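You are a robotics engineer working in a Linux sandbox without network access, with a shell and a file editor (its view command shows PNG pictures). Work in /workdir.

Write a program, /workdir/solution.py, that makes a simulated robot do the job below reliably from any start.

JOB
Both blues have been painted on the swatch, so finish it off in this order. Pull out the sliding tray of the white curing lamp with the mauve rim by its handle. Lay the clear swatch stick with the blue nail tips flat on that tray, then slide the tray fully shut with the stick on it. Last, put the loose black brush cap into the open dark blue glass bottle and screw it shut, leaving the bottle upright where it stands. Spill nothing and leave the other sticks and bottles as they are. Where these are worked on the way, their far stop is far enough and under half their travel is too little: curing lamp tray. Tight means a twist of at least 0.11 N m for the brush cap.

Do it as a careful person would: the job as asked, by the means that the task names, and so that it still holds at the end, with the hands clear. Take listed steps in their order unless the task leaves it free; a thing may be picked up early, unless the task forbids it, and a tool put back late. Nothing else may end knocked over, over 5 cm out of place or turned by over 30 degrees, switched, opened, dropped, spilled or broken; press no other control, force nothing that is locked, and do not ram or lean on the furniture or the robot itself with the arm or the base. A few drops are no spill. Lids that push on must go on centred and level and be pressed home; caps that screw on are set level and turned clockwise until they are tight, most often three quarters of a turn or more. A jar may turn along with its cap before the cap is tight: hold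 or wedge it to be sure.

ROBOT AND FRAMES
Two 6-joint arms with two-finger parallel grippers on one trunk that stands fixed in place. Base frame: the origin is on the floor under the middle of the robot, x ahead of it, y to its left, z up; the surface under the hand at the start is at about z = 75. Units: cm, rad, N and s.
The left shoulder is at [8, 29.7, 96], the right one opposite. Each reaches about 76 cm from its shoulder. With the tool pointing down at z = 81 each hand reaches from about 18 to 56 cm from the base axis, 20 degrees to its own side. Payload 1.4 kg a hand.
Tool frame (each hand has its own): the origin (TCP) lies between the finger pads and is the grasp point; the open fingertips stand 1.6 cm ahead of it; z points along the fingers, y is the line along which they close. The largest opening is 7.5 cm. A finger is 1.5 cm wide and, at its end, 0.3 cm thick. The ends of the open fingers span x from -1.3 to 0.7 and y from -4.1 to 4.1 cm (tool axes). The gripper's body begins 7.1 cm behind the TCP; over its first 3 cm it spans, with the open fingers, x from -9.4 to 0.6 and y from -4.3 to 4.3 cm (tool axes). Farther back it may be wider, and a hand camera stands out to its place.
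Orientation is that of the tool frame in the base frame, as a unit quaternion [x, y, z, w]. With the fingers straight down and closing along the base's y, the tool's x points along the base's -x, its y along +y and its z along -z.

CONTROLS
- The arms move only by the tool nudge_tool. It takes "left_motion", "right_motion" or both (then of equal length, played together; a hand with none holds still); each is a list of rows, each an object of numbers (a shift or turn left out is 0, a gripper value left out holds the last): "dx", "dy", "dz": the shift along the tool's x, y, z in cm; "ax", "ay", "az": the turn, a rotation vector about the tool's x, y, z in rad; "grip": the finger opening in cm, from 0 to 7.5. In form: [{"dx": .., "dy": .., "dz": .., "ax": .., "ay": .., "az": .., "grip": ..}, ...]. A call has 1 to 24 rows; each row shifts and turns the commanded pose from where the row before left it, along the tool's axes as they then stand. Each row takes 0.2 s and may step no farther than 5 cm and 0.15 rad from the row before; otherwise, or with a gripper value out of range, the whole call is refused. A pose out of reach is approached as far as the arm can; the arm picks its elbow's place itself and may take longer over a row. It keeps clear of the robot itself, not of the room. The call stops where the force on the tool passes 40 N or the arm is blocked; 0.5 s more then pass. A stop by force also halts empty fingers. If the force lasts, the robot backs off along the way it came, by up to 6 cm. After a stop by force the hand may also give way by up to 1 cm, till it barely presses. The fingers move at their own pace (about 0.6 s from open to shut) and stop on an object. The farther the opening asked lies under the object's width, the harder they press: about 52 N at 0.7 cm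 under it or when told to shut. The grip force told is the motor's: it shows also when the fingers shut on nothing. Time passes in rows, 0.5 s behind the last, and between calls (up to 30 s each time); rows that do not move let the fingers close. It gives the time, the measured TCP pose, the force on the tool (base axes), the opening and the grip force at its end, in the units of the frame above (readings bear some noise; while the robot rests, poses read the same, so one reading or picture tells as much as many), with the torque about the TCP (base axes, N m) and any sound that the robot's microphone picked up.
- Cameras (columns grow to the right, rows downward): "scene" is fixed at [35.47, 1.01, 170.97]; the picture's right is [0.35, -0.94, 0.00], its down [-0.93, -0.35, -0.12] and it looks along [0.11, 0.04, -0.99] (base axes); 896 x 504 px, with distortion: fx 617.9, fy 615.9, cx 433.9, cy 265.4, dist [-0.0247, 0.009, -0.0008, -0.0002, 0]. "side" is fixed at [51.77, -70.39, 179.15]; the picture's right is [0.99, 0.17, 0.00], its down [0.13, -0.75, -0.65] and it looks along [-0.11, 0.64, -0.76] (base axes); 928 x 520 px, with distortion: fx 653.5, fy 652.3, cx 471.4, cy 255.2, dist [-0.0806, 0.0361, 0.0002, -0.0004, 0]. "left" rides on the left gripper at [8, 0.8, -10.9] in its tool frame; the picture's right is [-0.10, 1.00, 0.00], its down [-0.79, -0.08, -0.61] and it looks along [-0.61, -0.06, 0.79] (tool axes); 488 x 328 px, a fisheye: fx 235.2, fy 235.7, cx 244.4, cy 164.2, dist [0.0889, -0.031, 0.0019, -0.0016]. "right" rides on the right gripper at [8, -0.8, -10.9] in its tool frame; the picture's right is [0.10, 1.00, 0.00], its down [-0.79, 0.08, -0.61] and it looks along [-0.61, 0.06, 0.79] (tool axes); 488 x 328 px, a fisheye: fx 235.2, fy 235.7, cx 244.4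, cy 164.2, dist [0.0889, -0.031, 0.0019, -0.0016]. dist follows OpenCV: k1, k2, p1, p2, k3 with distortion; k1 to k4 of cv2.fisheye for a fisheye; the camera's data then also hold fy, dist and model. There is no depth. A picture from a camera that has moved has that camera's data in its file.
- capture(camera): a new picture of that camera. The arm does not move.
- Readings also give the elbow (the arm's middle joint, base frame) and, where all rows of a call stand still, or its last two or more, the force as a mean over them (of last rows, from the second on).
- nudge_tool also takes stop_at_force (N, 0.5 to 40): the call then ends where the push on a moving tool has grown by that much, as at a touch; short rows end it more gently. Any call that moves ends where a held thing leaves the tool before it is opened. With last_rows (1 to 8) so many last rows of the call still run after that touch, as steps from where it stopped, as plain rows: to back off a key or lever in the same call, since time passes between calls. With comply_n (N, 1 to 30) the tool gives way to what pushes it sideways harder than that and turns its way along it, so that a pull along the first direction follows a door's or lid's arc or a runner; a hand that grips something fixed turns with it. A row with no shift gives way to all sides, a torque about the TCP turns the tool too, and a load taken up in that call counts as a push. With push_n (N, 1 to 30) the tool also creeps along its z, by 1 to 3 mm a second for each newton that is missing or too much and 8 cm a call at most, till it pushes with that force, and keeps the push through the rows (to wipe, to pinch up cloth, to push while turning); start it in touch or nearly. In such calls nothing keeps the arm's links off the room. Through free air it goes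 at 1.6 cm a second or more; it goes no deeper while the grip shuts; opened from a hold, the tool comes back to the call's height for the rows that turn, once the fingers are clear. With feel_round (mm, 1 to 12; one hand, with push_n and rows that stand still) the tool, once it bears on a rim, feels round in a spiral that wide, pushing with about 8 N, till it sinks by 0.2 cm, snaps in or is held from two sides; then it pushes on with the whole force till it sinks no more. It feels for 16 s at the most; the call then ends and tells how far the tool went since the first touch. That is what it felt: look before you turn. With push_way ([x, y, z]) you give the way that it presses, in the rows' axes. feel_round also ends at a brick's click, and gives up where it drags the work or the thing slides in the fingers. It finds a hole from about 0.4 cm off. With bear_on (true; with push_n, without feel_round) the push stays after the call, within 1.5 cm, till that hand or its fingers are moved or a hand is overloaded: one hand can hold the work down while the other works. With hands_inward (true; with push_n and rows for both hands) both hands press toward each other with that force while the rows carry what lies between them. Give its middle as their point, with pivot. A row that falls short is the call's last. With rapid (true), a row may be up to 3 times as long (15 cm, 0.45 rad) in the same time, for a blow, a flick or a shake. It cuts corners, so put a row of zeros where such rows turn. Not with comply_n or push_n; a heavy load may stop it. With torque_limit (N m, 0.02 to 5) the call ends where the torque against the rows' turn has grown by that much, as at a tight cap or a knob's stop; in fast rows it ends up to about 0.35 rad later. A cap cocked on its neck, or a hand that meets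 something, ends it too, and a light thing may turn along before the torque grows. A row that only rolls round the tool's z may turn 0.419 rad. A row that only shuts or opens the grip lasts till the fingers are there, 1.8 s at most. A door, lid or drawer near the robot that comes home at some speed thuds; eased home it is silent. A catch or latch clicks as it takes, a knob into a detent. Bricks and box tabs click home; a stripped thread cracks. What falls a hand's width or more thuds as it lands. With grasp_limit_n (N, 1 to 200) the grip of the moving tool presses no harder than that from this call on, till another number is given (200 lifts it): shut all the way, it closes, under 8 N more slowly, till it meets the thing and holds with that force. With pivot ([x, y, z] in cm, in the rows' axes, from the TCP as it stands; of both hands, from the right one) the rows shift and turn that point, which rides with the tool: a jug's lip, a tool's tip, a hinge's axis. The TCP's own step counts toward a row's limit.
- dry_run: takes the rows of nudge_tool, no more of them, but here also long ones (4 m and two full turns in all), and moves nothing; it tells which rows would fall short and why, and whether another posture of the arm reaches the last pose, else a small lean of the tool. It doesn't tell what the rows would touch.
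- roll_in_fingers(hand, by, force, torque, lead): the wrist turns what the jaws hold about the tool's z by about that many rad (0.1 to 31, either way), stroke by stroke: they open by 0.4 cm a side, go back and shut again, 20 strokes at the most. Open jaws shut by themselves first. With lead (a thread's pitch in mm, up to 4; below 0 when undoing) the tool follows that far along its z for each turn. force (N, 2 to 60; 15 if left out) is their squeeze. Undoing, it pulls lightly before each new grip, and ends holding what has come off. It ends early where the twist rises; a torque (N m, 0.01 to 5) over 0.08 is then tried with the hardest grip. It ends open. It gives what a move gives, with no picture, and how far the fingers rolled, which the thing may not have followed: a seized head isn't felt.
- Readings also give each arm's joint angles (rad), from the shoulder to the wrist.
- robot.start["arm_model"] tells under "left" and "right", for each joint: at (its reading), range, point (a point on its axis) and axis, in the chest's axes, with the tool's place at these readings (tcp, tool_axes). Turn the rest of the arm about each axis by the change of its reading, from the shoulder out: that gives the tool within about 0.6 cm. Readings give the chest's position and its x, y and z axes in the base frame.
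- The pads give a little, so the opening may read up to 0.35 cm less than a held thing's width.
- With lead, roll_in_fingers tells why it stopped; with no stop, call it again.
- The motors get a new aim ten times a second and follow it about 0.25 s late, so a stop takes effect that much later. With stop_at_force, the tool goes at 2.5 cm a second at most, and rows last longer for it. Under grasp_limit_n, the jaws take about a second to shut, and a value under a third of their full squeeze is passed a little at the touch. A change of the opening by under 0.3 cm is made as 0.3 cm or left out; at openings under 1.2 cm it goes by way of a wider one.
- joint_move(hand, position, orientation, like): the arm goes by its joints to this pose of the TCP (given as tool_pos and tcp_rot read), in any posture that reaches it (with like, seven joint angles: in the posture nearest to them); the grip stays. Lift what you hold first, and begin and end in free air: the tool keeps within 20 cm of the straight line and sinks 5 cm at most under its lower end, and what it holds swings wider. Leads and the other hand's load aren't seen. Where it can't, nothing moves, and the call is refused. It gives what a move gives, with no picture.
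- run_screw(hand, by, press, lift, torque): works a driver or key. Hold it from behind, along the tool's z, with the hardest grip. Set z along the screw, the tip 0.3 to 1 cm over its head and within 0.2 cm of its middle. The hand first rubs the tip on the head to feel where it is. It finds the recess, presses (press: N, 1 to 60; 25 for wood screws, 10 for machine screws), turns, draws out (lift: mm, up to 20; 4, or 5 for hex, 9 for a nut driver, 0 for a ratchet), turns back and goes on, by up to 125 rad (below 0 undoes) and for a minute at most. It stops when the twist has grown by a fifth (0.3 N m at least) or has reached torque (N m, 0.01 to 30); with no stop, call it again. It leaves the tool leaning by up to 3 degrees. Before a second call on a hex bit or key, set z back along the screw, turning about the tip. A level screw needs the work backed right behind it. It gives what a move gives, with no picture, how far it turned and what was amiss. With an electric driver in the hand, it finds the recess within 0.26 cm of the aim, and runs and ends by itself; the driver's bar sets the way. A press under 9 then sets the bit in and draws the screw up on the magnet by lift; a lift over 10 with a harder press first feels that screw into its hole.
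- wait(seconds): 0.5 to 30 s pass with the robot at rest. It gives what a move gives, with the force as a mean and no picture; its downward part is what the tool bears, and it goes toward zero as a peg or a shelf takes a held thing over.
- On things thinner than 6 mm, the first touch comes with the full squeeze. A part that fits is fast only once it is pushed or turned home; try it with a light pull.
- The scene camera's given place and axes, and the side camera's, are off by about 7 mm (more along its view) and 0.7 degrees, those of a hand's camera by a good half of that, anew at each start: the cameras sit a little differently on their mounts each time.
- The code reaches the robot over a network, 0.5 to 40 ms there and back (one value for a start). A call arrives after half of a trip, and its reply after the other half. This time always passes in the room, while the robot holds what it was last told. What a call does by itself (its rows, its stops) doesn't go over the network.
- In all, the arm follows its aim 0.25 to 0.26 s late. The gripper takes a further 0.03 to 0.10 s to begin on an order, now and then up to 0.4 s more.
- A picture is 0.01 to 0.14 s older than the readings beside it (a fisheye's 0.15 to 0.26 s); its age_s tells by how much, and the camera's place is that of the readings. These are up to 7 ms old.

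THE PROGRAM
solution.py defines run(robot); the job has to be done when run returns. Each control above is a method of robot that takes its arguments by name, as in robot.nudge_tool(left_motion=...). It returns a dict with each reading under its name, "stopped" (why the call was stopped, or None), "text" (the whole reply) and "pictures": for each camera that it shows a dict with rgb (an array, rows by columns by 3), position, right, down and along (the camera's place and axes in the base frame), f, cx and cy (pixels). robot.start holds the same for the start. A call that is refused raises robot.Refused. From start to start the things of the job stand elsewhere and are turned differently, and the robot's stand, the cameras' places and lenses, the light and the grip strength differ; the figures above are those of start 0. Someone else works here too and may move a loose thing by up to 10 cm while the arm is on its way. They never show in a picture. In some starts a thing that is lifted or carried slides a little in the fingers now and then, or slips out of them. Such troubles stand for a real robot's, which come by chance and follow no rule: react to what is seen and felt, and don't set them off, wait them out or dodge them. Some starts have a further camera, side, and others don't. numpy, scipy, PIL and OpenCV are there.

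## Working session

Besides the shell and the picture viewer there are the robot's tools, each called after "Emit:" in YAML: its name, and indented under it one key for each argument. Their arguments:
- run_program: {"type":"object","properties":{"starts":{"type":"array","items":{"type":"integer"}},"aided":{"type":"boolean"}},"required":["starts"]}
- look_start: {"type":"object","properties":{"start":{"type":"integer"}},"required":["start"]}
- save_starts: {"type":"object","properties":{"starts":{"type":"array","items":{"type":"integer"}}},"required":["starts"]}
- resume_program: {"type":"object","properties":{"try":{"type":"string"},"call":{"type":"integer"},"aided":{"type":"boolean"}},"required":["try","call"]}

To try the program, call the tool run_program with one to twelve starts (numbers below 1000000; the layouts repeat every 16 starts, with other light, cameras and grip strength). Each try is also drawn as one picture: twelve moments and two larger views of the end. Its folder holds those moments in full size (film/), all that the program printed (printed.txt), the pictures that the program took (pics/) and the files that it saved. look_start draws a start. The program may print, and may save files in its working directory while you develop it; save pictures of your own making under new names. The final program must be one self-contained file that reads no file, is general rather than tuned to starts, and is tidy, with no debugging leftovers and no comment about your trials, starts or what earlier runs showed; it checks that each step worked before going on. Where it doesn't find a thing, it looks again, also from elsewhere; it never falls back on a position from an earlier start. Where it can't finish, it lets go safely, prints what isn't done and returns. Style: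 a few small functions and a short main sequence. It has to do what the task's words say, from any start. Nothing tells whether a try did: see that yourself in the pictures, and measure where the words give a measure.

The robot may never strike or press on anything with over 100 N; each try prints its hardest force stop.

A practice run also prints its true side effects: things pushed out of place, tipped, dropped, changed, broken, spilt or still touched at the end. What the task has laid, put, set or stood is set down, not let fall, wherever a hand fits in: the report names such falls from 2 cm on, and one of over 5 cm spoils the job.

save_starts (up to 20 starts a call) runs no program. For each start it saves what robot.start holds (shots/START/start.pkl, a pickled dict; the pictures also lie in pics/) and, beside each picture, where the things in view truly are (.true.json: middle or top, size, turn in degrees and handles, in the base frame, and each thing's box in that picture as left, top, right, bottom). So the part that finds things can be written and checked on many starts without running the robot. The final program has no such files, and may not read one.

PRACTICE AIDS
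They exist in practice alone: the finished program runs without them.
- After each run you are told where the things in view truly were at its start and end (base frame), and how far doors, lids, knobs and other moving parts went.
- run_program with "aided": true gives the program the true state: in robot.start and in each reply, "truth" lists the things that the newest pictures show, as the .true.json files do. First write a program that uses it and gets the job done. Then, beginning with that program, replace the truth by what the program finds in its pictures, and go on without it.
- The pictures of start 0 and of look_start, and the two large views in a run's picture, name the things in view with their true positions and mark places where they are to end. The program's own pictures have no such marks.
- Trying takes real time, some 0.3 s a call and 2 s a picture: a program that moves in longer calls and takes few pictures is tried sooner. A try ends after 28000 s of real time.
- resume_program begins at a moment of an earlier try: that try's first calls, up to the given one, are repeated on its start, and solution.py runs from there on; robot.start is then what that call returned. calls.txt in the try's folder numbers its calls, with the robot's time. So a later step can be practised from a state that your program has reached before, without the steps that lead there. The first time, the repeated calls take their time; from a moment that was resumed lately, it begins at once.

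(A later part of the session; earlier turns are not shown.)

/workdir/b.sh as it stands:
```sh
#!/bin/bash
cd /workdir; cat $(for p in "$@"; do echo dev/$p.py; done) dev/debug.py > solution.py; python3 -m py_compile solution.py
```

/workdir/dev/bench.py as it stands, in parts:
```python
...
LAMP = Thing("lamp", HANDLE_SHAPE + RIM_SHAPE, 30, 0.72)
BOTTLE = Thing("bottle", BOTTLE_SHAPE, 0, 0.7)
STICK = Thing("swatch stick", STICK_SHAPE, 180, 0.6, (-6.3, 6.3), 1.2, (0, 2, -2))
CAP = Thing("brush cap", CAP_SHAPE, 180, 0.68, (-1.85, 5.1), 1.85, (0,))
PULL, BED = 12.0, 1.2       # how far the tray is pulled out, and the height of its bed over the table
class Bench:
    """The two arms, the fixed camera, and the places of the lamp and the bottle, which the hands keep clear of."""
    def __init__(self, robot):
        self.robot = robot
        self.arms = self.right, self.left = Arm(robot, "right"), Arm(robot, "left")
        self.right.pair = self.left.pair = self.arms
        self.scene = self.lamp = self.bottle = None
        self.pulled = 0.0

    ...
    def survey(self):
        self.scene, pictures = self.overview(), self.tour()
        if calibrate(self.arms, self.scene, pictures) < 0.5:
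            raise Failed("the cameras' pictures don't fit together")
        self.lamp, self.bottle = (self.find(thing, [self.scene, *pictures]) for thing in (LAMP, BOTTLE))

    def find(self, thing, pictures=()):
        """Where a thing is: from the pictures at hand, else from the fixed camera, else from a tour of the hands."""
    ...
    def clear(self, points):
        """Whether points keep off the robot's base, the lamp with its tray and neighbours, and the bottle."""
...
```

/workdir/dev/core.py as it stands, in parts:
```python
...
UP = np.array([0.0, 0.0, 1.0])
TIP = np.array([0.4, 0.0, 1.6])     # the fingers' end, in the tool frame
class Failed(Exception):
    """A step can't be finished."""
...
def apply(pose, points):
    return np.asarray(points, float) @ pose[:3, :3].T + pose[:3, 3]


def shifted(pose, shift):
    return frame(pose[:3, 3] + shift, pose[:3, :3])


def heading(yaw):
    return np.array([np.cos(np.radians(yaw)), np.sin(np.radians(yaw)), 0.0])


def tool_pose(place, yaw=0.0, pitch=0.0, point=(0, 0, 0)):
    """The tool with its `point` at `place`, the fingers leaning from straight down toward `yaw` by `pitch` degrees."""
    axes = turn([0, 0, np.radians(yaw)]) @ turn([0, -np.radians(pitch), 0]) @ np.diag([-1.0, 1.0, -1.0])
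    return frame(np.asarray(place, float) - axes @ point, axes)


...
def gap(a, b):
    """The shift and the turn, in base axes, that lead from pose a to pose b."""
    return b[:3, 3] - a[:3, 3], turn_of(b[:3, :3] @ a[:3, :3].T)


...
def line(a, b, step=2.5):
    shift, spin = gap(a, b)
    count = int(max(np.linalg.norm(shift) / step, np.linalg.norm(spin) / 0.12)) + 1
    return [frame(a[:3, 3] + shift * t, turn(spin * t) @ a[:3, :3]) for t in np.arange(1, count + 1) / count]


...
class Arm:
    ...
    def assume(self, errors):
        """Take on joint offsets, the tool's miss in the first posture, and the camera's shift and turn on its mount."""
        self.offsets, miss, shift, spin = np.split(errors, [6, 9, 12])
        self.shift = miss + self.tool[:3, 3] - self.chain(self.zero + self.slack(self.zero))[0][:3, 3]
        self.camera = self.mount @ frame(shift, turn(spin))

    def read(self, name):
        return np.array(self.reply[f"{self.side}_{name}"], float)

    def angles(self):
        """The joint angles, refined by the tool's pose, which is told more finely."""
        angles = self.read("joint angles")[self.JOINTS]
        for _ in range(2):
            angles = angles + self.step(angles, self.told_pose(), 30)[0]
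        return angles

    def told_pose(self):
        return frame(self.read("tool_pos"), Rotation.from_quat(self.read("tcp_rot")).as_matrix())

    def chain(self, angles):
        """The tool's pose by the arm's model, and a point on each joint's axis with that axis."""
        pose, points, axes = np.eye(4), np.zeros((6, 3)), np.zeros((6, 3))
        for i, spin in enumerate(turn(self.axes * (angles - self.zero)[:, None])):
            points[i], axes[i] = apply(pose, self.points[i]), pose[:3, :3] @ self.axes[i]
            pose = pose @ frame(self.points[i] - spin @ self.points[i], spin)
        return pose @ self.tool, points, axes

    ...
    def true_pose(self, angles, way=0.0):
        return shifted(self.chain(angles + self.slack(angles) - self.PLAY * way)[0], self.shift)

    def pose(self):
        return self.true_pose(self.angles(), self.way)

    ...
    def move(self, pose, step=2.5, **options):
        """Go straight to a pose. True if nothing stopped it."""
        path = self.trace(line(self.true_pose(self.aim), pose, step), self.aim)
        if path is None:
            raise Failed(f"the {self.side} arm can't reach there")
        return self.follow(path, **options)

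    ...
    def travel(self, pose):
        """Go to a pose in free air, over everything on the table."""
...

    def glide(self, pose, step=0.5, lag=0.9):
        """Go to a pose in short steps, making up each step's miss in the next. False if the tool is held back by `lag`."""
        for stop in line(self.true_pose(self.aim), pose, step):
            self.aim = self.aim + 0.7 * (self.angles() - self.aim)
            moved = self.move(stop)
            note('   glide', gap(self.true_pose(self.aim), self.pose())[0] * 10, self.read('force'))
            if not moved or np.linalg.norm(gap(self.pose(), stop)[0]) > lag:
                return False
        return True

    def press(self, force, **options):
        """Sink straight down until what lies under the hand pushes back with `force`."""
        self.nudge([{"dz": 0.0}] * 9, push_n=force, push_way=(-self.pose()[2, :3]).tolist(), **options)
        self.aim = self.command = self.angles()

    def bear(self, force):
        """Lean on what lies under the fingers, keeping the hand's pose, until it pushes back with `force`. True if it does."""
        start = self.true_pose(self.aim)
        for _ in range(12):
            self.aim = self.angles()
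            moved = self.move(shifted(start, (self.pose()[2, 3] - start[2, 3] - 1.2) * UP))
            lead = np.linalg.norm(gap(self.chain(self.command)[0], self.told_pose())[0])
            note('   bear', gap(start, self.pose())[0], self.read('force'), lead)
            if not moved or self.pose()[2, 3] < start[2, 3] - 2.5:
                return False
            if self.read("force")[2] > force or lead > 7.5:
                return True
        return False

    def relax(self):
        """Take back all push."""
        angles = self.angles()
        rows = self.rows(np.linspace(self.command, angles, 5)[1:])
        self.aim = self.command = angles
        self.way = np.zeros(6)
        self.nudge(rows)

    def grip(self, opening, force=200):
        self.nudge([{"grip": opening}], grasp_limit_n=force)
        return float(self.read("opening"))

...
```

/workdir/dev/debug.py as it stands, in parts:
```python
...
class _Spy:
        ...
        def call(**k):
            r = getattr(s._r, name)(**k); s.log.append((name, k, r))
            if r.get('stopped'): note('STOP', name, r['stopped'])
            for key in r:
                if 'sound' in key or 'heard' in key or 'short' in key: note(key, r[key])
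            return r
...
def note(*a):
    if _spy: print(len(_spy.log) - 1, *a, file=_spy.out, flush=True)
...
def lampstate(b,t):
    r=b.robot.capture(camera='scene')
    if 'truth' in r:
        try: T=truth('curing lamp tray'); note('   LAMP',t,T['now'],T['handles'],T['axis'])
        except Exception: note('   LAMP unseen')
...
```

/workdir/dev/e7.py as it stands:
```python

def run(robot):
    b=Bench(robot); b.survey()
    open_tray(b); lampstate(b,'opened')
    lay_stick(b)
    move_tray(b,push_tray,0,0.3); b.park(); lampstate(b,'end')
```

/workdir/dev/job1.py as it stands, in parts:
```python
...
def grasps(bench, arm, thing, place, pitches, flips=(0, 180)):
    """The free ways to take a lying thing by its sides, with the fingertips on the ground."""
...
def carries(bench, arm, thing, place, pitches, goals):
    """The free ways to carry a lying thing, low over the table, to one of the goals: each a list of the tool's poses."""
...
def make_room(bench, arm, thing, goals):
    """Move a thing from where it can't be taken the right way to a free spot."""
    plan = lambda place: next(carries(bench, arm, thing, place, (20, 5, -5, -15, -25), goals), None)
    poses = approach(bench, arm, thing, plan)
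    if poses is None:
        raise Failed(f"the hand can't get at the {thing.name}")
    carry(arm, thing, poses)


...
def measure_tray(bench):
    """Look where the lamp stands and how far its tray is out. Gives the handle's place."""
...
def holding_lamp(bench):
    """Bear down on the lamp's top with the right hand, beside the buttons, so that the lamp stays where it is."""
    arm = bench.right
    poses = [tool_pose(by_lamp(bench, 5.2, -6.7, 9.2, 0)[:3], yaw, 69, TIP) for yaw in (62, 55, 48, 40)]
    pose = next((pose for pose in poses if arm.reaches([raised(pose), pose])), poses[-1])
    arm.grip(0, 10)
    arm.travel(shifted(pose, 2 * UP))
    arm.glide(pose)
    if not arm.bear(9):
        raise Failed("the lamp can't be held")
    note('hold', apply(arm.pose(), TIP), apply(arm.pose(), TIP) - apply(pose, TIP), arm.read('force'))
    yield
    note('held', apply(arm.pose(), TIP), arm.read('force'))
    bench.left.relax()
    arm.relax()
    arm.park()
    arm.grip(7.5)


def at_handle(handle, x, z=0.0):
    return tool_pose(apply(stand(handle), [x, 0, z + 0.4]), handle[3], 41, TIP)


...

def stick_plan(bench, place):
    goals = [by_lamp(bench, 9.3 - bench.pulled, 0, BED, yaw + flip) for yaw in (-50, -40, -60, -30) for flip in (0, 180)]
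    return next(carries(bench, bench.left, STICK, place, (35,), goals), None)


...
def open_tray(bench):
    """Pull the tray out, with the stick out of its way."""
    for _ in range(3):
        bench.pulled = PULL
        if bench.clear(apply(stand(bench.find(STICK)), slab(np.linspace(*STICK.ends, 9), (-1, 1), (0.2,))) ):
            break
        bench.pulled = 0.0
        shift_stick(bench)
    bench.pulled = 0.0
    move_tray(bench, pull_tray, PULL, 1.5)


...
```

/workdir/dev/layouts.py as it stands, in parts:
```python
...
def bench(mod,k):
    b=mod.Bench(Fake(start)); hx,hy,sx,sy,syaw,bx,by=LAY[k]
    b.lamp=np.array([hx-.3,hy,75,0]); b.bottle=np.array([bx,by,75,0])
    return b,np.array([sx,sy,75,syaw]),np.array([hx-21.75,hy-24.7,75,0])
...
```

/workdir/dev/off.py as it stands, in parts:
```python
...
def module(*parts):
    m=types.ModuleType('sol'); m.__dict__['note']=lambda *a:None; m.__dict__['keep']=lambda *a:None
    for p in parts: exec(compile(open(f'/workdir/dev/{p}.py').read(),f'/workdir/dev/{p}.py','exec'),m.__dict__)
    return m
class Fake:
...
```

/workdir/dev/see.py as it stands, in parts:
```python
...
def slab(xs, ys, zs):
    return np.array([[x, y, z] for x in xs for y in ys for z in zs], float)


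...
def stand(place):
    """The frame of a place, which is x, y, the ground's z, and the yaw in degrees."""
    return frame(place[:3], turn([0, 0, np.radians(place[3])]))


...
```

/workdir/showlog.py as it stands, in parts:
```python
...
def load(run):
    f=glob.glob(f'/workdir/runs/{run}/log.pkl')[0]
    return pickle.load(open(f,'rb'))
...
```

```bash
cd /workdir && for s in 0 9; do grep -v 'calib\|glide\|bear\|None)' runs/020_start$s/notes.txt | cut -c1-170; echo; done
```

```text
52 find lamp (0.8682568073272705, array([61.13, 14.38, 75.  ,  0.  ]))
52 find bottle (0.8547611236572266, array([45.7 ,  1.17, 75.  ,  0.  ]))
59 find swatch stick (0.8759763240814209, array([  45.38,   19.25,   75.  , -151.  ]))
66 find swatch stick (0.8759140968322754, array([  45.38,   19.25,   75.  , -151.  ]))
72 approach swatch stick 0.8491316437721252 [  45.42   19.33   75.   -151.  ] [  45.38   19.25   75.   -151.  ]
79 touch [-0.1   0.01 -0.14] [-5.6  2.4  6.8]
80 took 1.0 13.7 [ 0.48 -0.12 -0.13]
89 laid [ 0.19 -0.01  0.01] [-2.2 -0.2  4. ]
100 find swatch stick (0.8767995834350586, array([ 36.  ,  28.21,  75.  , 110.  ]))
105 sight lamp's rim 0.8355869650840759 [60.84 14.38 75.    0.5 ]
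110 sight tray's handle 0.7114912867546082 [61.26 14.42 75.    0.5 ]
110 pulled -0.4203330691068886
125 handle 6.56
140 hold [66.46  7.95 83.81] [ 0.36  0.23 -0.39] [-5.  -1.7  7.7]
155    LAMP most 7.64 [[51.4, 14.8, 76.5]] [-1.0, -0.01, 0.0]
163    LAMP all 9.44 [[49.5, 14.9, 76.5]] [-1.0, -0.01, 0.0]
163 held [66.51  7.93 83.82] [ 0.  -0.3  7.2]
176 sight lamp's rim 0.8858341574668884 [57.94 14.76 75.    1.  ]
181 sight tray's handle 0.7971986532211304 [48.86 14.8  75.    0.5 ]
181 pulled 9.077472627548088
196 handle 6.56
211 hold [63.76  8.22 83.83] [ 0.57  0.12 -0.37] [-0.7  0.4  8.7]
214    LAMP most 9.88 [[48.3, 15.1, 76.5]] [-1.0, 0.0, 0.0]
222    LAMP all 10.58 [[46.6, 15.1, 76.5]] [-1.0, -0.01, 0.0]
222 held [63.77  8.31 83.83] [1.6 0.4 7.8]
235 sight lamp's rim 0.8864256739616394 [56.26 14.97 75.    1.5 ]
240 sight tray's handle 0.7880231142044067 [46.09 15.08 75.    0.  ]
240 pulled 10.16588789970669
255 handle 6.6
270 hold [61.94  8.54 83.83] [ 0.48  0.27 -0.37] [-3.7 -0.9  7.5]
272    LAMP most 10.54 [[46.7, 15.1, 76.5]] [-1.0, -0.01, 0.0]
280    LAMP all 11.87 [[44.7, 15.2, 76.5]] [-1.0, -0.01, 0.0]
280 held [61.96  8.54 83.85] [-1.8 -0.3  8.1]
293 sight lamp's rim 0.8872830271720886 [55.67 15.14 75.    1.5 ]
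298 sight tray's handle 0.7876694202423096 [44.21 15.16 75.    1.  ]
298 pulled 11.453866027261302
299    LAMP opened 11.86 [[44.8, 15.2, 76.5]] [-1.0, -0.01, 0.0]
306 find swatch stick (0.8766258955001831, array([ 36.  ,  28.21,  75.  , 110.  ]))
312 approach swatch stick 0.838304340839386 [ 36.29  28.26  75.   110.  ] [ 36.    28.21  75.   110.  ]
319 touch [ 0.13 -0.05  0.07] [-1.8 -1.2  6.5]
320 took 1.0 12.9 [ 0.01 -0.21  0.06]
326 laid [ 0.53 -0.19 -0.14] [-3.3  0.8  2.8]
332 on bed 0.8285190463066101 [9.38 0.17 1.2 ] 130.0
337 sight lamp's rim 0.8784451484680176 [55.59 15.14 75.    1.5 ]
342 sight tray's handle 0.7996736168861389 [44.26 15.09 75.    1.  ]
342 pulled 11.329085074111502
366 hold [61.42  8.83 83.94] [ 0.51  0.29 -0.26] [2.9 2.5 6.1]
381    LAMP most 2.9 [[53.9, 15.4, 76.5]] [-1.0, -0.01, 0.0]
389    LAMP all 0.82 [[56.2, 15.6, 76.5]] [-1.0, 0.01, 0.0]
389 held [61.4   8.82 83.91] [2.  1.5 5.3]
403 sight lamp's rim 0.8510033488273621 [56.01 15.31 75.    1.  ]
408 sight tray's handle 0.7891120314598083 [55.43 15.47 75.    0.5 ]
408 pulled 0.5785816696974778
433 hold [61.77  8.89 83.83] [ 0.51  0.23 -0.37] [-0.4  0.1  6.9]
435    LAMP most 0.8 [[56.2, 15.6, 76.5]] [-1.0, 0.01, 0.0]
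444    LAMP all 0.59 [[56.4, 15.6, 76.5]] [-1.0, 0.01, 0.0]
444 held [61.8   8.86 83.82] [-1.1 -0.5  7.9]
458 sight lamp's rim 0.8503424525260925 [56.05 15.31 75.    1.  ]
463 sight tray's handle 0.7783961892127991 [55.68 15.6  75.    0.5 ]
463 pulled 0.3674552162392195
488 hold [61.64  8.91 83.84] [ 0.33  0.25 -0.36] [-2.2  0.2  5.4]
490    LAMP most 0.57 [[56.4, 15.6, 76.5]] [-1.0, 0.01, 0.0]
498    LAMP all 0.1 [[56.9, 15.6, 76.5]] [-1.0, 0.01, 0.0]
498 held [61.63  8.89 83.84] [-1.6 -0.3  6.4]
512 sight lamp's rim 0.8472201824188232 [56.01 15.39 75.    0.  ]
517 sight tray's handle 0.7658884525299072 [56.26 15.47 75.    0.5 ]
517 pulled -0.2506886036059127
524    LAMP end 0.04 [[57.0, 15.6, 76.5]] [-1.0, 0.01, 0.0]

52 find lamp (0.8690985441207886, array([56.32, 10.32, 75.  ,  0.  ]))
52 find bottle (0.9042246341705322, array([35.58, -9.66, 75.  ,  0.  ]))
59 find swatch stick (0.8457046747207642, array([23.38, 12.34, 75.  , 34.  ]))
64 sight lamp's rim 0.7846367359161377 [56.15 10.53 75.    0.5 ]
69 sight tray's handle 0.6973503232002258 [56.36 10.66 75.    0.5 ]
69 pulled -0.21112645345826545
84 handle 6.56
99 hold [61.91  4.2  83.74] [ 0.5   0.33 -0.46] [4.1 0.5 6.6]
114    LAMP most 10.01 [[46.5, 9.7, 76.5]] [-1.0, 0.0, 0.0]
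122    LAMP all 11.86 [[44.6, 9.7, 76.5]] [-1.0, 0.0, 0.0]
122 held [61.92  4.1  83.73] [1.5 1.  7.8]
135 sight lamp's rim 0.8485683798789978 [55.77 10.61 75.    0.5 ]
140 sight tray's handle 0.7417100667953491 [44.23 10.68 75.    1.  ]
140 pulled 11.536646227903773
141    LAMP opened 11.84 [[44.6, 9.7, 76.5]] [-1.0, 0.0, 0.0]
148 find swatch stick (0.8442368507385254, array([23.38, 12.34, 75.  , 34.  ]))
155 find swatch stick (0.8426872491836548, array([23.38, 12.34, 75.  , 34.  ]))
```

```bash
cd /workdir && awk '$1>=118 && $1<=163 || $1>=196 && $1<=222 || $1>=355 && $1<=389' runs/020_start0/notes.txt | cut -c1-120
```

```text
118    glide [-0.97 -0.45 -0.86] [-8.3  2.3  1.9]
119    glide [-0.1  -1.95  1.51] [-10.    3.1   2.7]
120    glide [-0.06 -2.16 -0.33] [-5.4  0.5  0.9]
121    glide [ 0.28 -0.73  1.82] [-7.2  1.4  2.1]
122    glide [-0.17 -0.54 -0.44] [-2.4  1.6  0.7]
123    glide [-0.07 -1.41  1.79] [ 3.1 -0.5  1.2]
124    glide [-2.03 -0.87 -1.34] [-5.6  1.   1. ]
125 handle 6.56
130    glide [-1.81 -0.5  -3.28] [-6.7 -3.9  1.3]
131    glide [0.57 0.14 2.5 ] [-8.5 -2.7  0. ]
132    glide [0.07 0.74 0.67] [3.1 1.9 1.1]
133    glide [ 0.05  0.63 -0.28] [-6.  -1.9  3. ]
134    bear [ 0.35  0.06 -0.13] [-14.2  -5.8   3.1] 1.6937860209435414
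135    bear [ 0.39  0.34 -0.16] [-5.8 -2.   3.6] 2.916096231506251
136    bear [ 0.46  0.21 -0.22] [-7.  -2.8  3.9] 4.2429288142681365
137    bear [ 0.48  0.12 -0.23] [ 1.6 -0.1  4. ] 5.326937974817619
138    bear [ 0.5   0.16 -0.27] [7.8 3.8 4.7] 6.397553790405468
139    bear [ 0.33  0.07 -0.36] [6.6 2.8 4.4] 7.0579830925123295
140    bear [ 0.34  0.22 -0.42] [-5.  -1.7  7.7] 8.184954786644553
140 hold [66.46  7.95 83.81] [ 0.36  0.23 -0.39] [-5.  -1.7  7.7]
141    glide [ 7.08 -1.13  0.37] [12.1 -3.9 -4.9]
142    glide [ 4.49 -0.79  0.79] [ 9.  -3.2 -4.7]
143    glide [ 3.87 -0.13  1.01] [ 9.  -1.6 -3.8]
144    glide [2.97 1.13 1.  ] [ 8.  -1.8 -4.9]
145    glide [1.54 1.52 1.26] [ 9.4 -2.1 -4. ]
146    glide [1.53 1.51 1.06] [ 7.7 -0.9 -3. ]
147    glide [2.4  1.38 1.26] [ 8.5 -1.5 -3.6]
148    glide [2.05 1.66 1.16] [ 9.8 -0.8 -3.6]
149    glide [2.19 1.21 1.27] [ 9.3 -0.7  0.1]
150    glide [2.71 1.71 1.62] [ 9.7 -2.4  0.3]
151    glide [2.   1.55 1.6 ] [ 7.7  0.  -0.3]
152    glide [3.06 1.53 1.59] [ 8.7 -0.5 -0.3]
153    glide [2.29 1.24 1.76] [10.3 -1.3 -0.7]
154    glide [3.14 1.25 1.51] [ 7.2 -0.4  0.5]
155    LAMP most 7.64 [[51.4, 14.8, 76.5]] [-1.0, -0.01, 0.0]
156    glide [1.86 1.   1.21] [ 7.  -1.3  0.8]
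157    glide [2.68 1.37 1.36] [7.1 0.2 1. ]
158    glide [2.29 0.56 1.01] [6.6 0.6 0.2]
159    glide [1.86 0.36 1.37] [ 7.2  0.6 -0.3]
160    glide [2.89 0.37 1.16] [ 6.8 -0.3 -0.1]
161    glide [2.28 0.85 1.15] [ 7.  -0.1  0.3]
162    glide [1.3  0.95 1.15] [ 6.8  0.7 -0.3]
163    LAMP all 9.44 [[49.5, 14.9, 76.5]] [-1.0, -0.01, 0.0]
163 held [66.51  7.93 83.82] [ 0.  -0.3  7.2]
196 handle 6.56
201    glide [-0.72 -0.1  -1.18] [3.9 2.2 0.5]
202    glide [-0.22  0.21  0.28] [4.7 1.2 1.7]
203    glide [ 1.79 -1.31  1.78] [-8.6 -4.   2.5]
204    glide [2.05 0.1  5.67] [0.5 0.  2.2]
205    bear [ 0.17  0.04 -0.05] [-3.  -1.7  2.1] 1.6208950196926417
206    bear [ 0.45  0.18 -0.16] [-1.7 -1.3  4.3] 2.6438494500615133
207    bear [ 0.45  0.19 -0.21] [-2.8  0.   3.8] 3.9641411773971016
208    bear [ 0.41  0.18 -0.27] [-8.5 -3.6  6.3] 5.013362257209887
209    bear [ 0.38  0.19 -0.3 ] [-2.8 -0.4  6.5] 6.057564550052455
210    bear [ 0.42  0.2  -0.39] [-5.4 -3.   7.5] 7.0918751676556
211    bear [ 0.53  0.1  -0.42] [-0.7  0.4  8.7] 8.180210498851164
211 hold [63.76  8.22 83.83] [ 0.57  0.12 -0.37] [-0.7  0.4  8.7]
212    glide [ 6.62 -0.37  1.47] [ 8.2 -3.  -7.3]
213    glide [3.49 1.24 1.83] [ 9.3 -2.1 -7.7]
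214    LAMP most 9.88 [[48.3, 15.1, 76.5]] [-1.0, 0.0, 0.0]
215    glide [3.13 0.63 1.64] [ 6.9 -1.  -5.9]
216    glide [2.72 0.52 1.44] [ 4.2  0.3 -4.5]
217    glide [1.53 0.51 1.64] [ 7.7 -1.5 -0.6]
218    glide [3.01 0.47 1.3 ] [2.8 0.2 0. ]
219    glide [ 3.91 -0.15  1.65] [ 6.3 -0.7  0.1]
220    glide [2.16 0.12 1.73] [10.4 -1.5  0.9]
221    glide [4.16 0.14 1.39] [ 8.1 -0.9  0.4]
222    LAMP all 10.58 [[46.6, 15.1, 76.5]] [-1.0, -0.01, 0.0]
222 held [63.77  8.31 83.83] [1.6 0.4 7.8]
357    glide [-0.72 -0.41 -1.1 ] [-1.  -1.8  3.4]
358    glide [ 2.03 -0.84  1.93] [0.7 0.5 3. ]
359    glide [ 0.97 -0.11  2.83] [-5.1 -2.5  2.2]
360    glide [-1.42  1.18  0.46] [2.6 0.8 0.2]
361    bear [ 0.45  0.1  -0.06] [-5.7 -1.9  2.7] 1.8694862652701378
362    bear [ 0.38  0.2  -0.12] [-1.7 -1.   4.5] 3.144423599800175
363    bear [ 0.52  0.18 -0.2 ] [-5.9 -2.4  5.2] 4.2222623465320135
364    bear [ 0.56  0.25 -0.23] [1.2 0.5 5.2] 5.348859479118482
365    bear [ 0.58  0.17 -0.26] [2.8 1.2 4.7] 6.465014459845505
366    bear [ 0.49  0.28 -0.3 ] [2.9 2.5 6.1] 7.562604483090384
366 hold [61.42  8.83 83.94] [ 0.51  0.29 -0.26] [2.9 2.5 6.1]
367    glide [-1.19 -1.02  1.24] [-4.2  1.4  1.1]
368    glide [-3.49 -0.34 -1.98] [-4.  -0.4  2.2]
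369    glide [-7.03 -0.02 -2.07] [-7.1  0.7  4.2]
370    glide [-5.61  0.25 -2.43] [-7.3  0.5  4.1]
371    glide [-4.05 -0.01 -2.44] [-6.7  1.8  1.3]
372    glide [-4.2   0.35 -2.43] [-8.   0.8  2.7]
373    glide [-3.92  0.26 -2.42] [-4.3 -0.8  3.8]
374    glide [-4.91  0.27 -2.56] [-6.4  0.8  1.6]
375    glide [-2.91  0.1  -2.74] [-8.6  1.2  1.1]
376    glide [-3.37  0.11 -2.52] [-10.3   2.9   2.7]
377    glide [-4.17  0.12 -2.31] [-9.7  3.4  1.7]
378    glide [-4.07  0.23 -2.17] [-4.4 -0.3  0.8]
379    glide [-2.48  0.85 -2.14] [-3.   0.   1.6]
380    glide [-1.45  0.53 -2.17] [-8.7  0.7 -0.2]
381    LAMP most 2.9 [[53.9, 15.4, 76.5]] [-1.0, -0.01, 0.0]
382    glide [-2.59  0.16 -1.84] [-10.9   2.1   0.4]
383    glide [-3.33 -0.27 -1.17] [-6.3  0.3 -0.6]
384    glide [-1.06 -0.8  -1.7 ] [-9.2  1.1 -0.5]
385    glide [-2.78 -0.76 -1.57] [-7.5  1.1 -1.4]
386    glide [-1.69 -0.3  -1.4 ] [-8.4  1.2 -1.4]
387    glide [ 3.07 -2.61  3.88] [-6.4  1.1 -0.9]
388    glide [ 8.54 -4.07  9.41] [-8.9  2.2  0.5]
389    LAMP all 0.82 [[56.2, 15.6, 76.5]] [-1.0, 0.01, 0.0]
389 held [61.4   8.82 83.91] [2.  1.5 5.3]
```

```bash
cd /workdir && cat > solution.py <<'E'
import numpy as np
from scipy.spatial.transform import Rotation as R
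np.set_printoptions(precision=2,suppress=True)
def run(robot):
    r=robot.start; M=R.from_quat(r['left_tcp_rot']).as_matrix()
    def go(v,n=1,**k):
        nonlocal r
        d=M.T@np.array(v,float); r=robot.nudge_tool(left_motion=[dict(dx=d[0],dy=d[1],dz=d[2])]*n,**k); return r
    def st(t):
        T=[x for x in robot.capture(camera='scene')['truth'] if x['name']=='curing lamp tray']
        print(t,r['left_tool_pos'],r['left_force'],r['right_force'],r['stopped'],T and (T[0]['now'],round(T[0]['handles'][0][0]+T[0]['now'],2),T[0]['handles'][0]))
    down=(-M[2]).tolist()
    st('start')
    for i in range(4):
        go([-.4,0,0],8,push_n=3,push_way=down); st('pull')
    for i in range(4):
        go([.4,0,0],9,push_n=3,push_way=down); st('push')
    F=[]
    for i in range(10): F.append(go([-1,0,0])['left_force'])
    st('plain pull'); print(np.mean(F[3:],0)); F=[]
    for i in range(10): F.append(go([1,0,0])['left_force'])
    st('plain push'); print(np.mean(F[3:],0)); F=[]
    robot.nudge_tool(left_motion=[{'grip':7.5}]); go([-1,0,0],3); go([0,0,1],3)
    for i in range(10): F.append(go([-1,0,0])['left_force'])
    st('air pull'); print(np.mean(F[3:],0)); F=[]
    for i in range(10): F.append(go([1,0,0])['left_force'])
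    st('air push'); print(np.mean(F[3:],0)); F=[]
E
```

```text
(no output)
```

Emit:
resume_program:
  try: "020_start0"
  call: 140
  aided: true

```text
start 0: the program ran to its end; ended at 265 s after 64 calls; force stops 0; side effects: cure lamp is still touched; picture: runs/021_start0/film.png
truly, at the start (base frame, cm): curing lamp tray middle [70.7, 14.5, 76.2], slid to 0.0 (shut 0.0, open 12.5); blue swatch stick middle [45.8, 19.4, 75.2], turned -151.0 degrees; curing lamp bed top [72.0, 14.5, 76.2], turned -90.0 degrees; blue polish bottle middle [46.3, 1.4, 77.6], turned -166.0 degrees; brush cap middle [41.7, -10.2, 75.9], turned -90.0 degrees; practice tip stick middle [51.3, 40.3, 75.2], turned -90.0 degrees; practice tip stick middle [54.4, 40.2, 75.2], turned -92.0 degrees; practice tip stick middle [57.5, 39.0, 75.2], turned -89.0 degrees; thirty second button middle [67.5, 18.1, 84.3], slid to -0.0 (shut 0.0, open 0.2); sixty second button middle [67.5, 14.5, 84.3], slid to -0.0 (shut 0.0, open 0.2); dryer fan middle [67.6, 37.5, 83.2], turned to -0.0 degrees (shut 0.0, open 360.0); ninety-nine second button middle [67.5, 10.9, 84.3], slid to -0.0 (shut 0.0, open 0.2); yellow swatch stick middle [59.5, -2.4, 75.3], turned 179.0 degrees; nail dryer middle [68.0, 37.5, 79.9], turned -90.0 degrees; brush cap middle [57.8, -22.4, 76.0], turned -47.0 degrees; green swatch stick middle [58.1, -26.3, 75.3], turned -177.0 degrees
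truly, at the end (base frame, cm): curing lamp tray middle [72.2, 14.0, 76.2], slid to 0.0 (shut 0.0, open 12.5); blue swatch stick middle [36.5, 28.4, 75.2], turned 110.0 degrees; blue polish bottle middle [46.3, 1.4, 77.6], turned -166.0 degrees; ninety-nine second button middle [68.7, 10.6, 84.3], slid to -0.0 (shut 0.0, open 0.2); sixty second button middle [68.9, 14.2, 84.3], slid to -0.0 (shut 0.0, open 0.2); thirty second button middle [69.2, 17.8, 84.3], slid to -0.0 (shut 0.0, open 0.2); gel curing lamp middle [74.4, 13.9, 79.6], turned -93.0 degrees; yellow swatch stick middle [59.5, -2.4, 75.3], turned 179.0 degrees; brush cap middle [76.5, -4.5, 79.3], turned -102.0 degrees; orange gel bottle middle [76.5, -4.5, 77.7], turned -102.0 degrees; dryer switch middle [72.4, 31.7, 76.8], turned to -12.0 degrees (shut -12.0, open 12.0); brush cap middle [77.8, -11.0, 79.3], turned -100.0 degrees; purple gel bottle middle [77.8, -11.0, 77.7], turned -100.0 degrees; practice tip stick middle [57.5, 39.0, 75.2], turned -89.0 degrees; dryer fan middle [67.6, 37.5, 83.2], turned to -0.0 degrees (shut 0.0, open 360.0); nail dryer middle [68.0, 37.5, 79.9], turned -90.0 degrees
truly, parts that move: curing lamp tray slides from 0 (shut) to 125 (open) mm: 0 at the start, 0 to 69.5 on the way, 0 at the end; thirty second button slides from 0 (shut) to 2 (open) mm: -0 at the start, -0 to -0 on the way, -0 at the end; sixty second button slides from 0 (shut) to 2 (open) mm: -0 at the start, -0 to -0 on the way, -0 at the end; dryer fan turns from 0 (shut) to 360 (open) degrees: -0 at the start, -0 to -0 on the way, -0 at the end; ninety-nine second button slides from 0 (shut) to 2 (open) mm: -0 at the start, -0 to -0 on the way, -0 at the end; dryer switch turns from -12 (shut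) to 12 (open) degrees: -12 at the start, -12 to -12 on the way, -12 at the end
start [61.96, 13.98, 78.56] [-0.4, 0.4, 2.5] [-4.8, -2.1, 7.4] None (0.0, 61.8, [61.8, 14.5, 76.5])
pull [61.58, 13.67, 78.48] [7.6, -1.1, 0.5] [-0.2, 0.3, 7.0] None (0.0, 61.8, [61.8, 14.5, 76.5])
pull [60.28, 13.57, 78.33] [8.7, 0.0, 2.6] [-1.8, 0.2, 7.1] None (1.03, 61.83, [60.8, 14.5, 76.5])
pull [58.36, 13.43, 78.05] [6.6, 0.1, 5.0] [-0.2, 1.0, 7.1] None (2.61, 61.71, [59.1, 14.5, 76.5])
pull [55.83, 13.43, 77.94] [12.8, -0.2, 7.5] [-0.4, -1.1, 7.1] None (3.93, 60.73, [56.8, 14.5, 76.5])
push [57.0, 13.51, 78.11] [-6.1, 3.5, 10.4] [-0.7, -1.1, 7.0] None (3.19, 60.69, [57.5, 14.5, 76.5])
push [59.13, 13.65, 78.23] [-6.7, 1.5, 8.5] [0.0, 0.1, 7.3] None (1.3, 60.7, [59.4, 14.5, 76.5])
push [61.1, 13.91, 78.21] [-12.8, 3.0, 10.6] [1.1, -0.4, 7.1] None (-0.0, 61.1, [61.1, 14.6, 76.5])
push [63.32, 13.9, 78.17] [-12.0, 2.7, 8.1] [0.3, -0.8, 6.7] None (-0.0, 63.1, [63.1, 14.5, 76.5])
plain pull [55.97, 13.88, 78.2] [7.8, -1.6, 0.2] [-0.5, -0.6, 7.2] None (6.94, 63.14, [56.2, 14.9, 76.5])
[ 8.56 -2.83 -0.13]
plain push [63.4, 13.92, 78.12] [-14.2, 3.5, 8.2] [0.0, -0.2, 6.8] None (-0.0, 63.2, [63.2, 14.5, 76.5])
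[-10.46   2.83   6.43]
air pull [50.35, 14.38, 78.54] [3.9, -1.4, -2.9] [-0.2, 0.6, 7.2] None (0.0, 63.3, [63.3, 14.5, 76.5])
[ 4.61 -1.3  -2.29]
air push [60.52, 14.22, 79.61] [-7.2, 2.1, 1.7] [-0.7, -0.3, 7.0] None (0.0, 63.3, [63.3, 14.5, 76.5])
[-6.3   1.57  1.79]
```

```bash
cd /workdir
python3 - <<'E'
s=open('dev/core.py').read()
a=s.index('    def glide(self'); b=s.index('    def press(self')
s=s[:a]+'''    def glide(self, pose, step=0.5, lag=0.9, resting=False):
        """Go to a pose in short steps, making up each step's miss in the next. False if the tool is held back by `lag`.

        A tool that is `resting` on something keeps its height and its downward push.
        """
        for stop in line(self.true_pose(self.aim), pose, step):
            self.aim = self.aim + 0.7 * (self.angles() - self.aim)
            if resting:
                stop[2, 3] = self.true_pose(self.aim)[2, 3]
            moved = self.move(stop)
            note('   glide', gap(self.true_pose(self.aim), self.pose())[0] * 10, self.read('force'))
            if not moved or np.linalg.norm(gap(self.pose(), stop)[0]) > lag:
                return False
        return True

'''+s[b:]
a=s.index('    def bear(self'); b=s.index('    def relax(self')
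s=s[:a]+'''    def bear(self, lead):
        """Lean on what lies under the fingers, keeping the hand's pose, until the command leads by `lead` cm. True if it does."""
        start = self.true_pose(self.aim)
        for _ in range(12):
            self.aim = self.angles()
            moved = self.move(shifted(start, (self.pose()[2, 3] - start[2, 3] - 1.0) * UP))
            note('   bear', gap(start, self.pose())[0], self.read('force'), gap(self.chain(self.command)[0], self.told_pose())[0])
            if not moved or self.pose()[2, 3] < start[2, 3] - 2.5:
                break
            if np.linalg.norm(gap(self.chain(self.command)[0], self.told_pose())[0]) > lead:
                self.aim = self.angles()
                return True
        return False

'''+s[b:]
open('dev/core.py','w').write(s)
s=open('dev/job1.py').read()
s=s.replace("arm.bear(9)","arm.bear(7.8)")
a=s.index('def at_handle'); b=s.index('def stick_plan')
s=s[:a]+'''def slide_tray(bench, handle, way):
    """Take the handle by its two ends and slide it `way` cm into the lamp."""
    arm, depth = bench.left, 1.0 if way < 0 else 0.7

    def at(x, z=0.0):
        return tool_pose(apply(stand(handle), [x + depth, 0, z + 0.5]), handle[3], 41, TIP)

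    arm.travel(at(-4.5, 1.5))
    arm.glide(at(-2.5), lag=2)
    arm.glide(at(0))
    note('handle', arm.grip(0, 40))
    if abs(arm.read("opening") - 6.5) < 0.25:
        with holding_lamp(bench):
            arm.bear(1.8)
            arm.glide(at(way - np.sign(way)), 0.8, 2.5, resting=True)
            lampstate(bench, 'most')
            arm.glide(at(way), 0.3, 1.5, resting=True)
            lampstate(bench, 'all')
    arm.grip(7.5)
    arm.move(shifted(arm.pose(), -2.5 * heading(handle[3]) + UP))


def move_tray(bench, out, tolerance):
    """Slide the tray until it is seen to stand `out` cm out. It is shut with a push that sets the lamp back, too."""
    for _ in range(4):
        handle = measure_tray(bench)
        if abs(bench.pulled - out) < tolerance:
            return
        beyond = 0 if out else np.clip((bench.home - bench.lamp)[:3] @ heading(handle[3]), 1.2, 4)
        slide_tray(bench, handle, bench.pulled - out + beyond)
        bench.pulled = out
    raise Failed("the tray doesn't slide all the way")


'''+s[b:]
s=s.replace("move_tray(bench, pull_tray, PULL, 1.5)","move_tray(bench, PULL, 1.5)")
open('dev/job1.py','w').write(s)
s=open('dev/bench.py').read()
s=s.replace("self.scene = self.lamp = self.bottle = None","self.scene = self.lamp = self.home = self.bottle = None")
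s=s.replace("for thing in (LAMP, BOTTLE))\n","for thing in (LAMP, BOTTLE))\n        self.home = self.lamp.copy()\n")
open('dev/bench.py','w').write(s)
E
sed -i 's/move_tray(b,push_tray,0,0.3)/move_tray(b,0,0.3)/' dev/e7.py
cat > /tmp/t.py <<'E'
import sys,re; sys.path.insert(0,'/workdir')
from dev.layouts import *
mod=module('core','calib','see','bench','job1')
txt=open('runs/020_start9/notes.txt').read(); e=np.array(re.findall(r'-?\d+\.\d*',txt[txt.index('calib'):txt.index('52 find')])[:30],float)
b=mod.Bench(Fake(load('020_start9')[0][2]))
for k,a in enumerate(b.arms): a.assume(e[15*k:15*k+15]*a.SPREAD)
print(np.degrees(b.left.offsets))
b.lamp=np.array([55.77,10.61,75,1]); b.bottle=np.array([35.58,-9.66,75,0]); b.pulled=11.5; place=np.array([23.38,12.34,75,34])
for arm in b.arms:
  for p in(35,20,5,-5,-15,-25,-35):
    print(arm.side,p,[ (yp(g),mod.apply(g,mod.TIP)[:2]) for g in mod.grasps(b,arm,mod.STICK,place,(p,))])
E
python3 /tmp/t.py
```

```text
[-0.01  0.29  0.05 -0.86 -0.86 -0.38]
right 35 []
right 20 []
right 5 []
right -5 []
right -15 []
right -25 []
right -35 []
left 35 []
left 20 []
left 5 []
left -5 []
left -15 []
left -25 []
left -35 [('34/-35', array([22.96, 12.06])), ('34/-35', array([24.62, 13.18]))]
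```

```bash
cd /workdir && sed -i 's/(-6.3, 6.3), 1.2, (0, 2, -2))/(-6.3, 6.3), 1.2, (0, 2, -2, 4, -4))/' dev/bench.py && sed -i 's/(20, 5, -5, -15, -25), goals/(20, 5, -10, -22, -33), goals/' dev/job1.py && cat > dev/mc_stick.py <<'E'
import sys,re; sys.path.insert(0,'/workdir')
from dev.layouts import *
from itertools import product
mod=module('core','calib','see','bench','job1')
rng=np.random.default_rng(int(sys.argv[1]))
for k in range(int(sys.argv[1]),16,2):
  for rep in range(4):
    b,place,_=bench(mod,k)
    for a in b.arms: a.assume(rng.normal(size=15)*a.SPREAD*.7)
    if rep:
        while True:
            ang=rng.uniform(0,360); p=place+np.r_[rng.uniform(3,10)*mod.heading(ang),rng.normal()*25]
            pts=mod.apply(mod.stand(p),mod.slab(np.linspace(-6.3,6.3,9),(-1,1),(.2,)))
            if p[0]>22 and b.clear(pts): break
        place=p
    t0=time.time(); b.pulled=12
    inway=not b.clear(mod.apply(mod.stand(place),mod.slab(np.linspace(-6.3,6.3,9),(-1,1),(.2,))))
    direct=None if inway else mod.stick_plan(b,place)
    res='direct'
    if direct is None:
        b.pulled=0 if inway else 12
        goals=[np.array([x,b.lamp[1]+14,75,yaw+flip]) for x,yaw,flip in product((36,32),(-70,-90),(0,180))]
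        P=next(mod.carries(b,b.left,mod.STICK,place,(20,5,-10,-22,-33),goals),None)
        res='FAIL' if P is None else 'stage '+yp(P[0])
    print(k,rep,place[[0,1,3]],'inway'*inway,res,'%.1fs'%(time.time()-t0),flush=True)
E
python3 dev/mc_stick.py 0 > /tmp/o0 & python3 dev/mc_stick.py 1 > /tmp/o1; wait; sort -n /tmp/o0 /tmp/o1; ./b.sh core calib see bench job1 e7
```

```text
0 0 [  45.8   19.4 -151. ] inway stage 29/20 0.1s
0 1 [  42.18   21.88 -107.52]  direct 0.0s
0 2 [  49.7    18.33 -125.21] inway stage 55/20 0.1s
0 3 [  49.36   22.94 -144.54] inway stage 35/20 0.1s
1 0 [  30.8    6.5 -102. ]  direct 0.0s
1 1 [  38.31    6.83 -126.55]  direct 0.0s
1 2 [  30.33   12.43 -158.27]  stage 22/-10 0.1s
1 3 [  32.24   11.27 -123.02]  direct 0.0s
2 0 [  32.1    6.1 -165. ]  stage 15/-10 0.1s
2 1 [  25.52    5.02 -213.61]  stage -34/-10 0.1s
2 2 [  27.96    6.19 -148.05]  stage -148/20 0.1s
2 3 [  34.19   -2.24 -181.69]  stage -2/5 0.1s
3 0 [ 35.1  25.3 -42. ]  direct 0.0s
3 1 [ 35.32  22.12 -11.34]  stage -11/5 0.1s
3 2 [ 34.45  29.19 -58.62]  direct 0.0s
3 3 [ 29.73  28.49 -40.07]  stage -40/-10 0.1s
4 0 [ 34.   10.5 149. ]  stage -31/5 0.1s
4 1 [ 32.24   5.5  165.88]  stage -14/5 0.1s
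4 2 [ 31.45  14.42 139.12]  stage -41/5 0.1s
4 3 [ 34.37   2.67 136.82]  direct 0.0s
5 0 [28.2 13.2 93. ]  direct 0.0s
5 1 [25.93 15.75 90.98]  direct 0.0s
5 2 [ 23.56   8.67 103.41]  stage -77/-10 0.1s
5 3 [34.02 12.74 74.21]  direct 0.0s
6 0 [35.9 24.7 13. ]  direct 0.0s
6 1 [41.17 22.48 27.07]  direct 0.0s
6 2 [33.66 31.14 57.09]  direct 0.0s
6 3 [28.27 28.06 45.45]  stage 45/-10 0.1s
7 0 [ 38.2  20.4 -88. ]  direct 0.0s
7 1 [ 29.25  17.26 -87.05]  direct 0.0s
7 2 [ 32.77  19.29 -90.28]  direct 0.0s
7 3 [ 32.21  23.49 -69.45]  direct 0.0s
8 0 [ 25.8   4.  -41. ]  stage -41/-22 0.1s
8 1 [26.01 -2.39 -7.7 ]  stage -8/-22 0.1s
8 2 [ 25.85  -0.92 -57.65]  stage -58/5 0.1s
8 3 [ 27.04  -2.21 -38.36]  FAIL 0.1s
9 0 [23.9 11.5 34. ]  stage 34/-33 0.1s
9 1 [22.54 21.31 25.49]  stage 25/-33 0.1s
9 2 [28.38 11.61 37.21]  stage -143/5 0.1s
9 3 [25.53  7.15 -6.53]  stage -7/-22 0.1s
10 0 [47.   8.5 -5. ] inway stage -5/20 0.0s
10 1 [49.4   5.39  2.37] inway stage 2/20 0.0s
10 2 [49.96  4.15  7.73] inway stage 8/20 0.0s
10 3 [ 53.58  12.31 -35.41] inway stage -35/20 0.0s
11 0 [38.9 11.  16. ] inway stage 16/20 0.0s
11 1 [ 45.16   4.43 -11.53] inway stage -12/20 0.0s
11 2 [ 34.07   2.84 -11.09]  stage -11/5 0.1s
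11 3 [38.03 20.72  6.78]  direct 0.0s
12 0 [ 46.4  11.6 104. ] inway stage -76/20 0.0s
12 1 [43.11  8.16 79.22]  direct 0.0s
12 2 [51.68 14.74 95.09] inway stage -85/20 0.0s
12 3 [ 50.32  14.19 130.04] inway stage -50/20 0.1s
13 0 [ 44.6  18.4 121. ] inway stage -59/20 0.1s
13 1 [ 46.9   25.57 123.1 ]  direct 0.0s
13 2 [48.41 10.47 95.89] inway stage -84/20 0.0s
13 3 [45.92 27.08 75.94]  direct 0.0s
14 0 [ 27.3  14.4 125. ]  stage -55/-10 0.1s
14 1 [ 23.8    6.55 118.24]  FAIL 0.1s
14 2 [ 24.08  13.05 154.6 ]  stage -25/-22 0.1s
14 3 [ 30.83  13.05 134.5 ]  stage -46/5 0.1s
15 0 [ 39.5   5.4 152. ] inway stage -28/20 0.1s
15 1 [ 39.41  12.3  145.64] inway stage -34/20 0.1s
15 2 [ 42.03   3.59 172.97] inway stage -7/20 0.1s
15 3 [ 38.68  -1.18 163.64]  direct 0.0s
```

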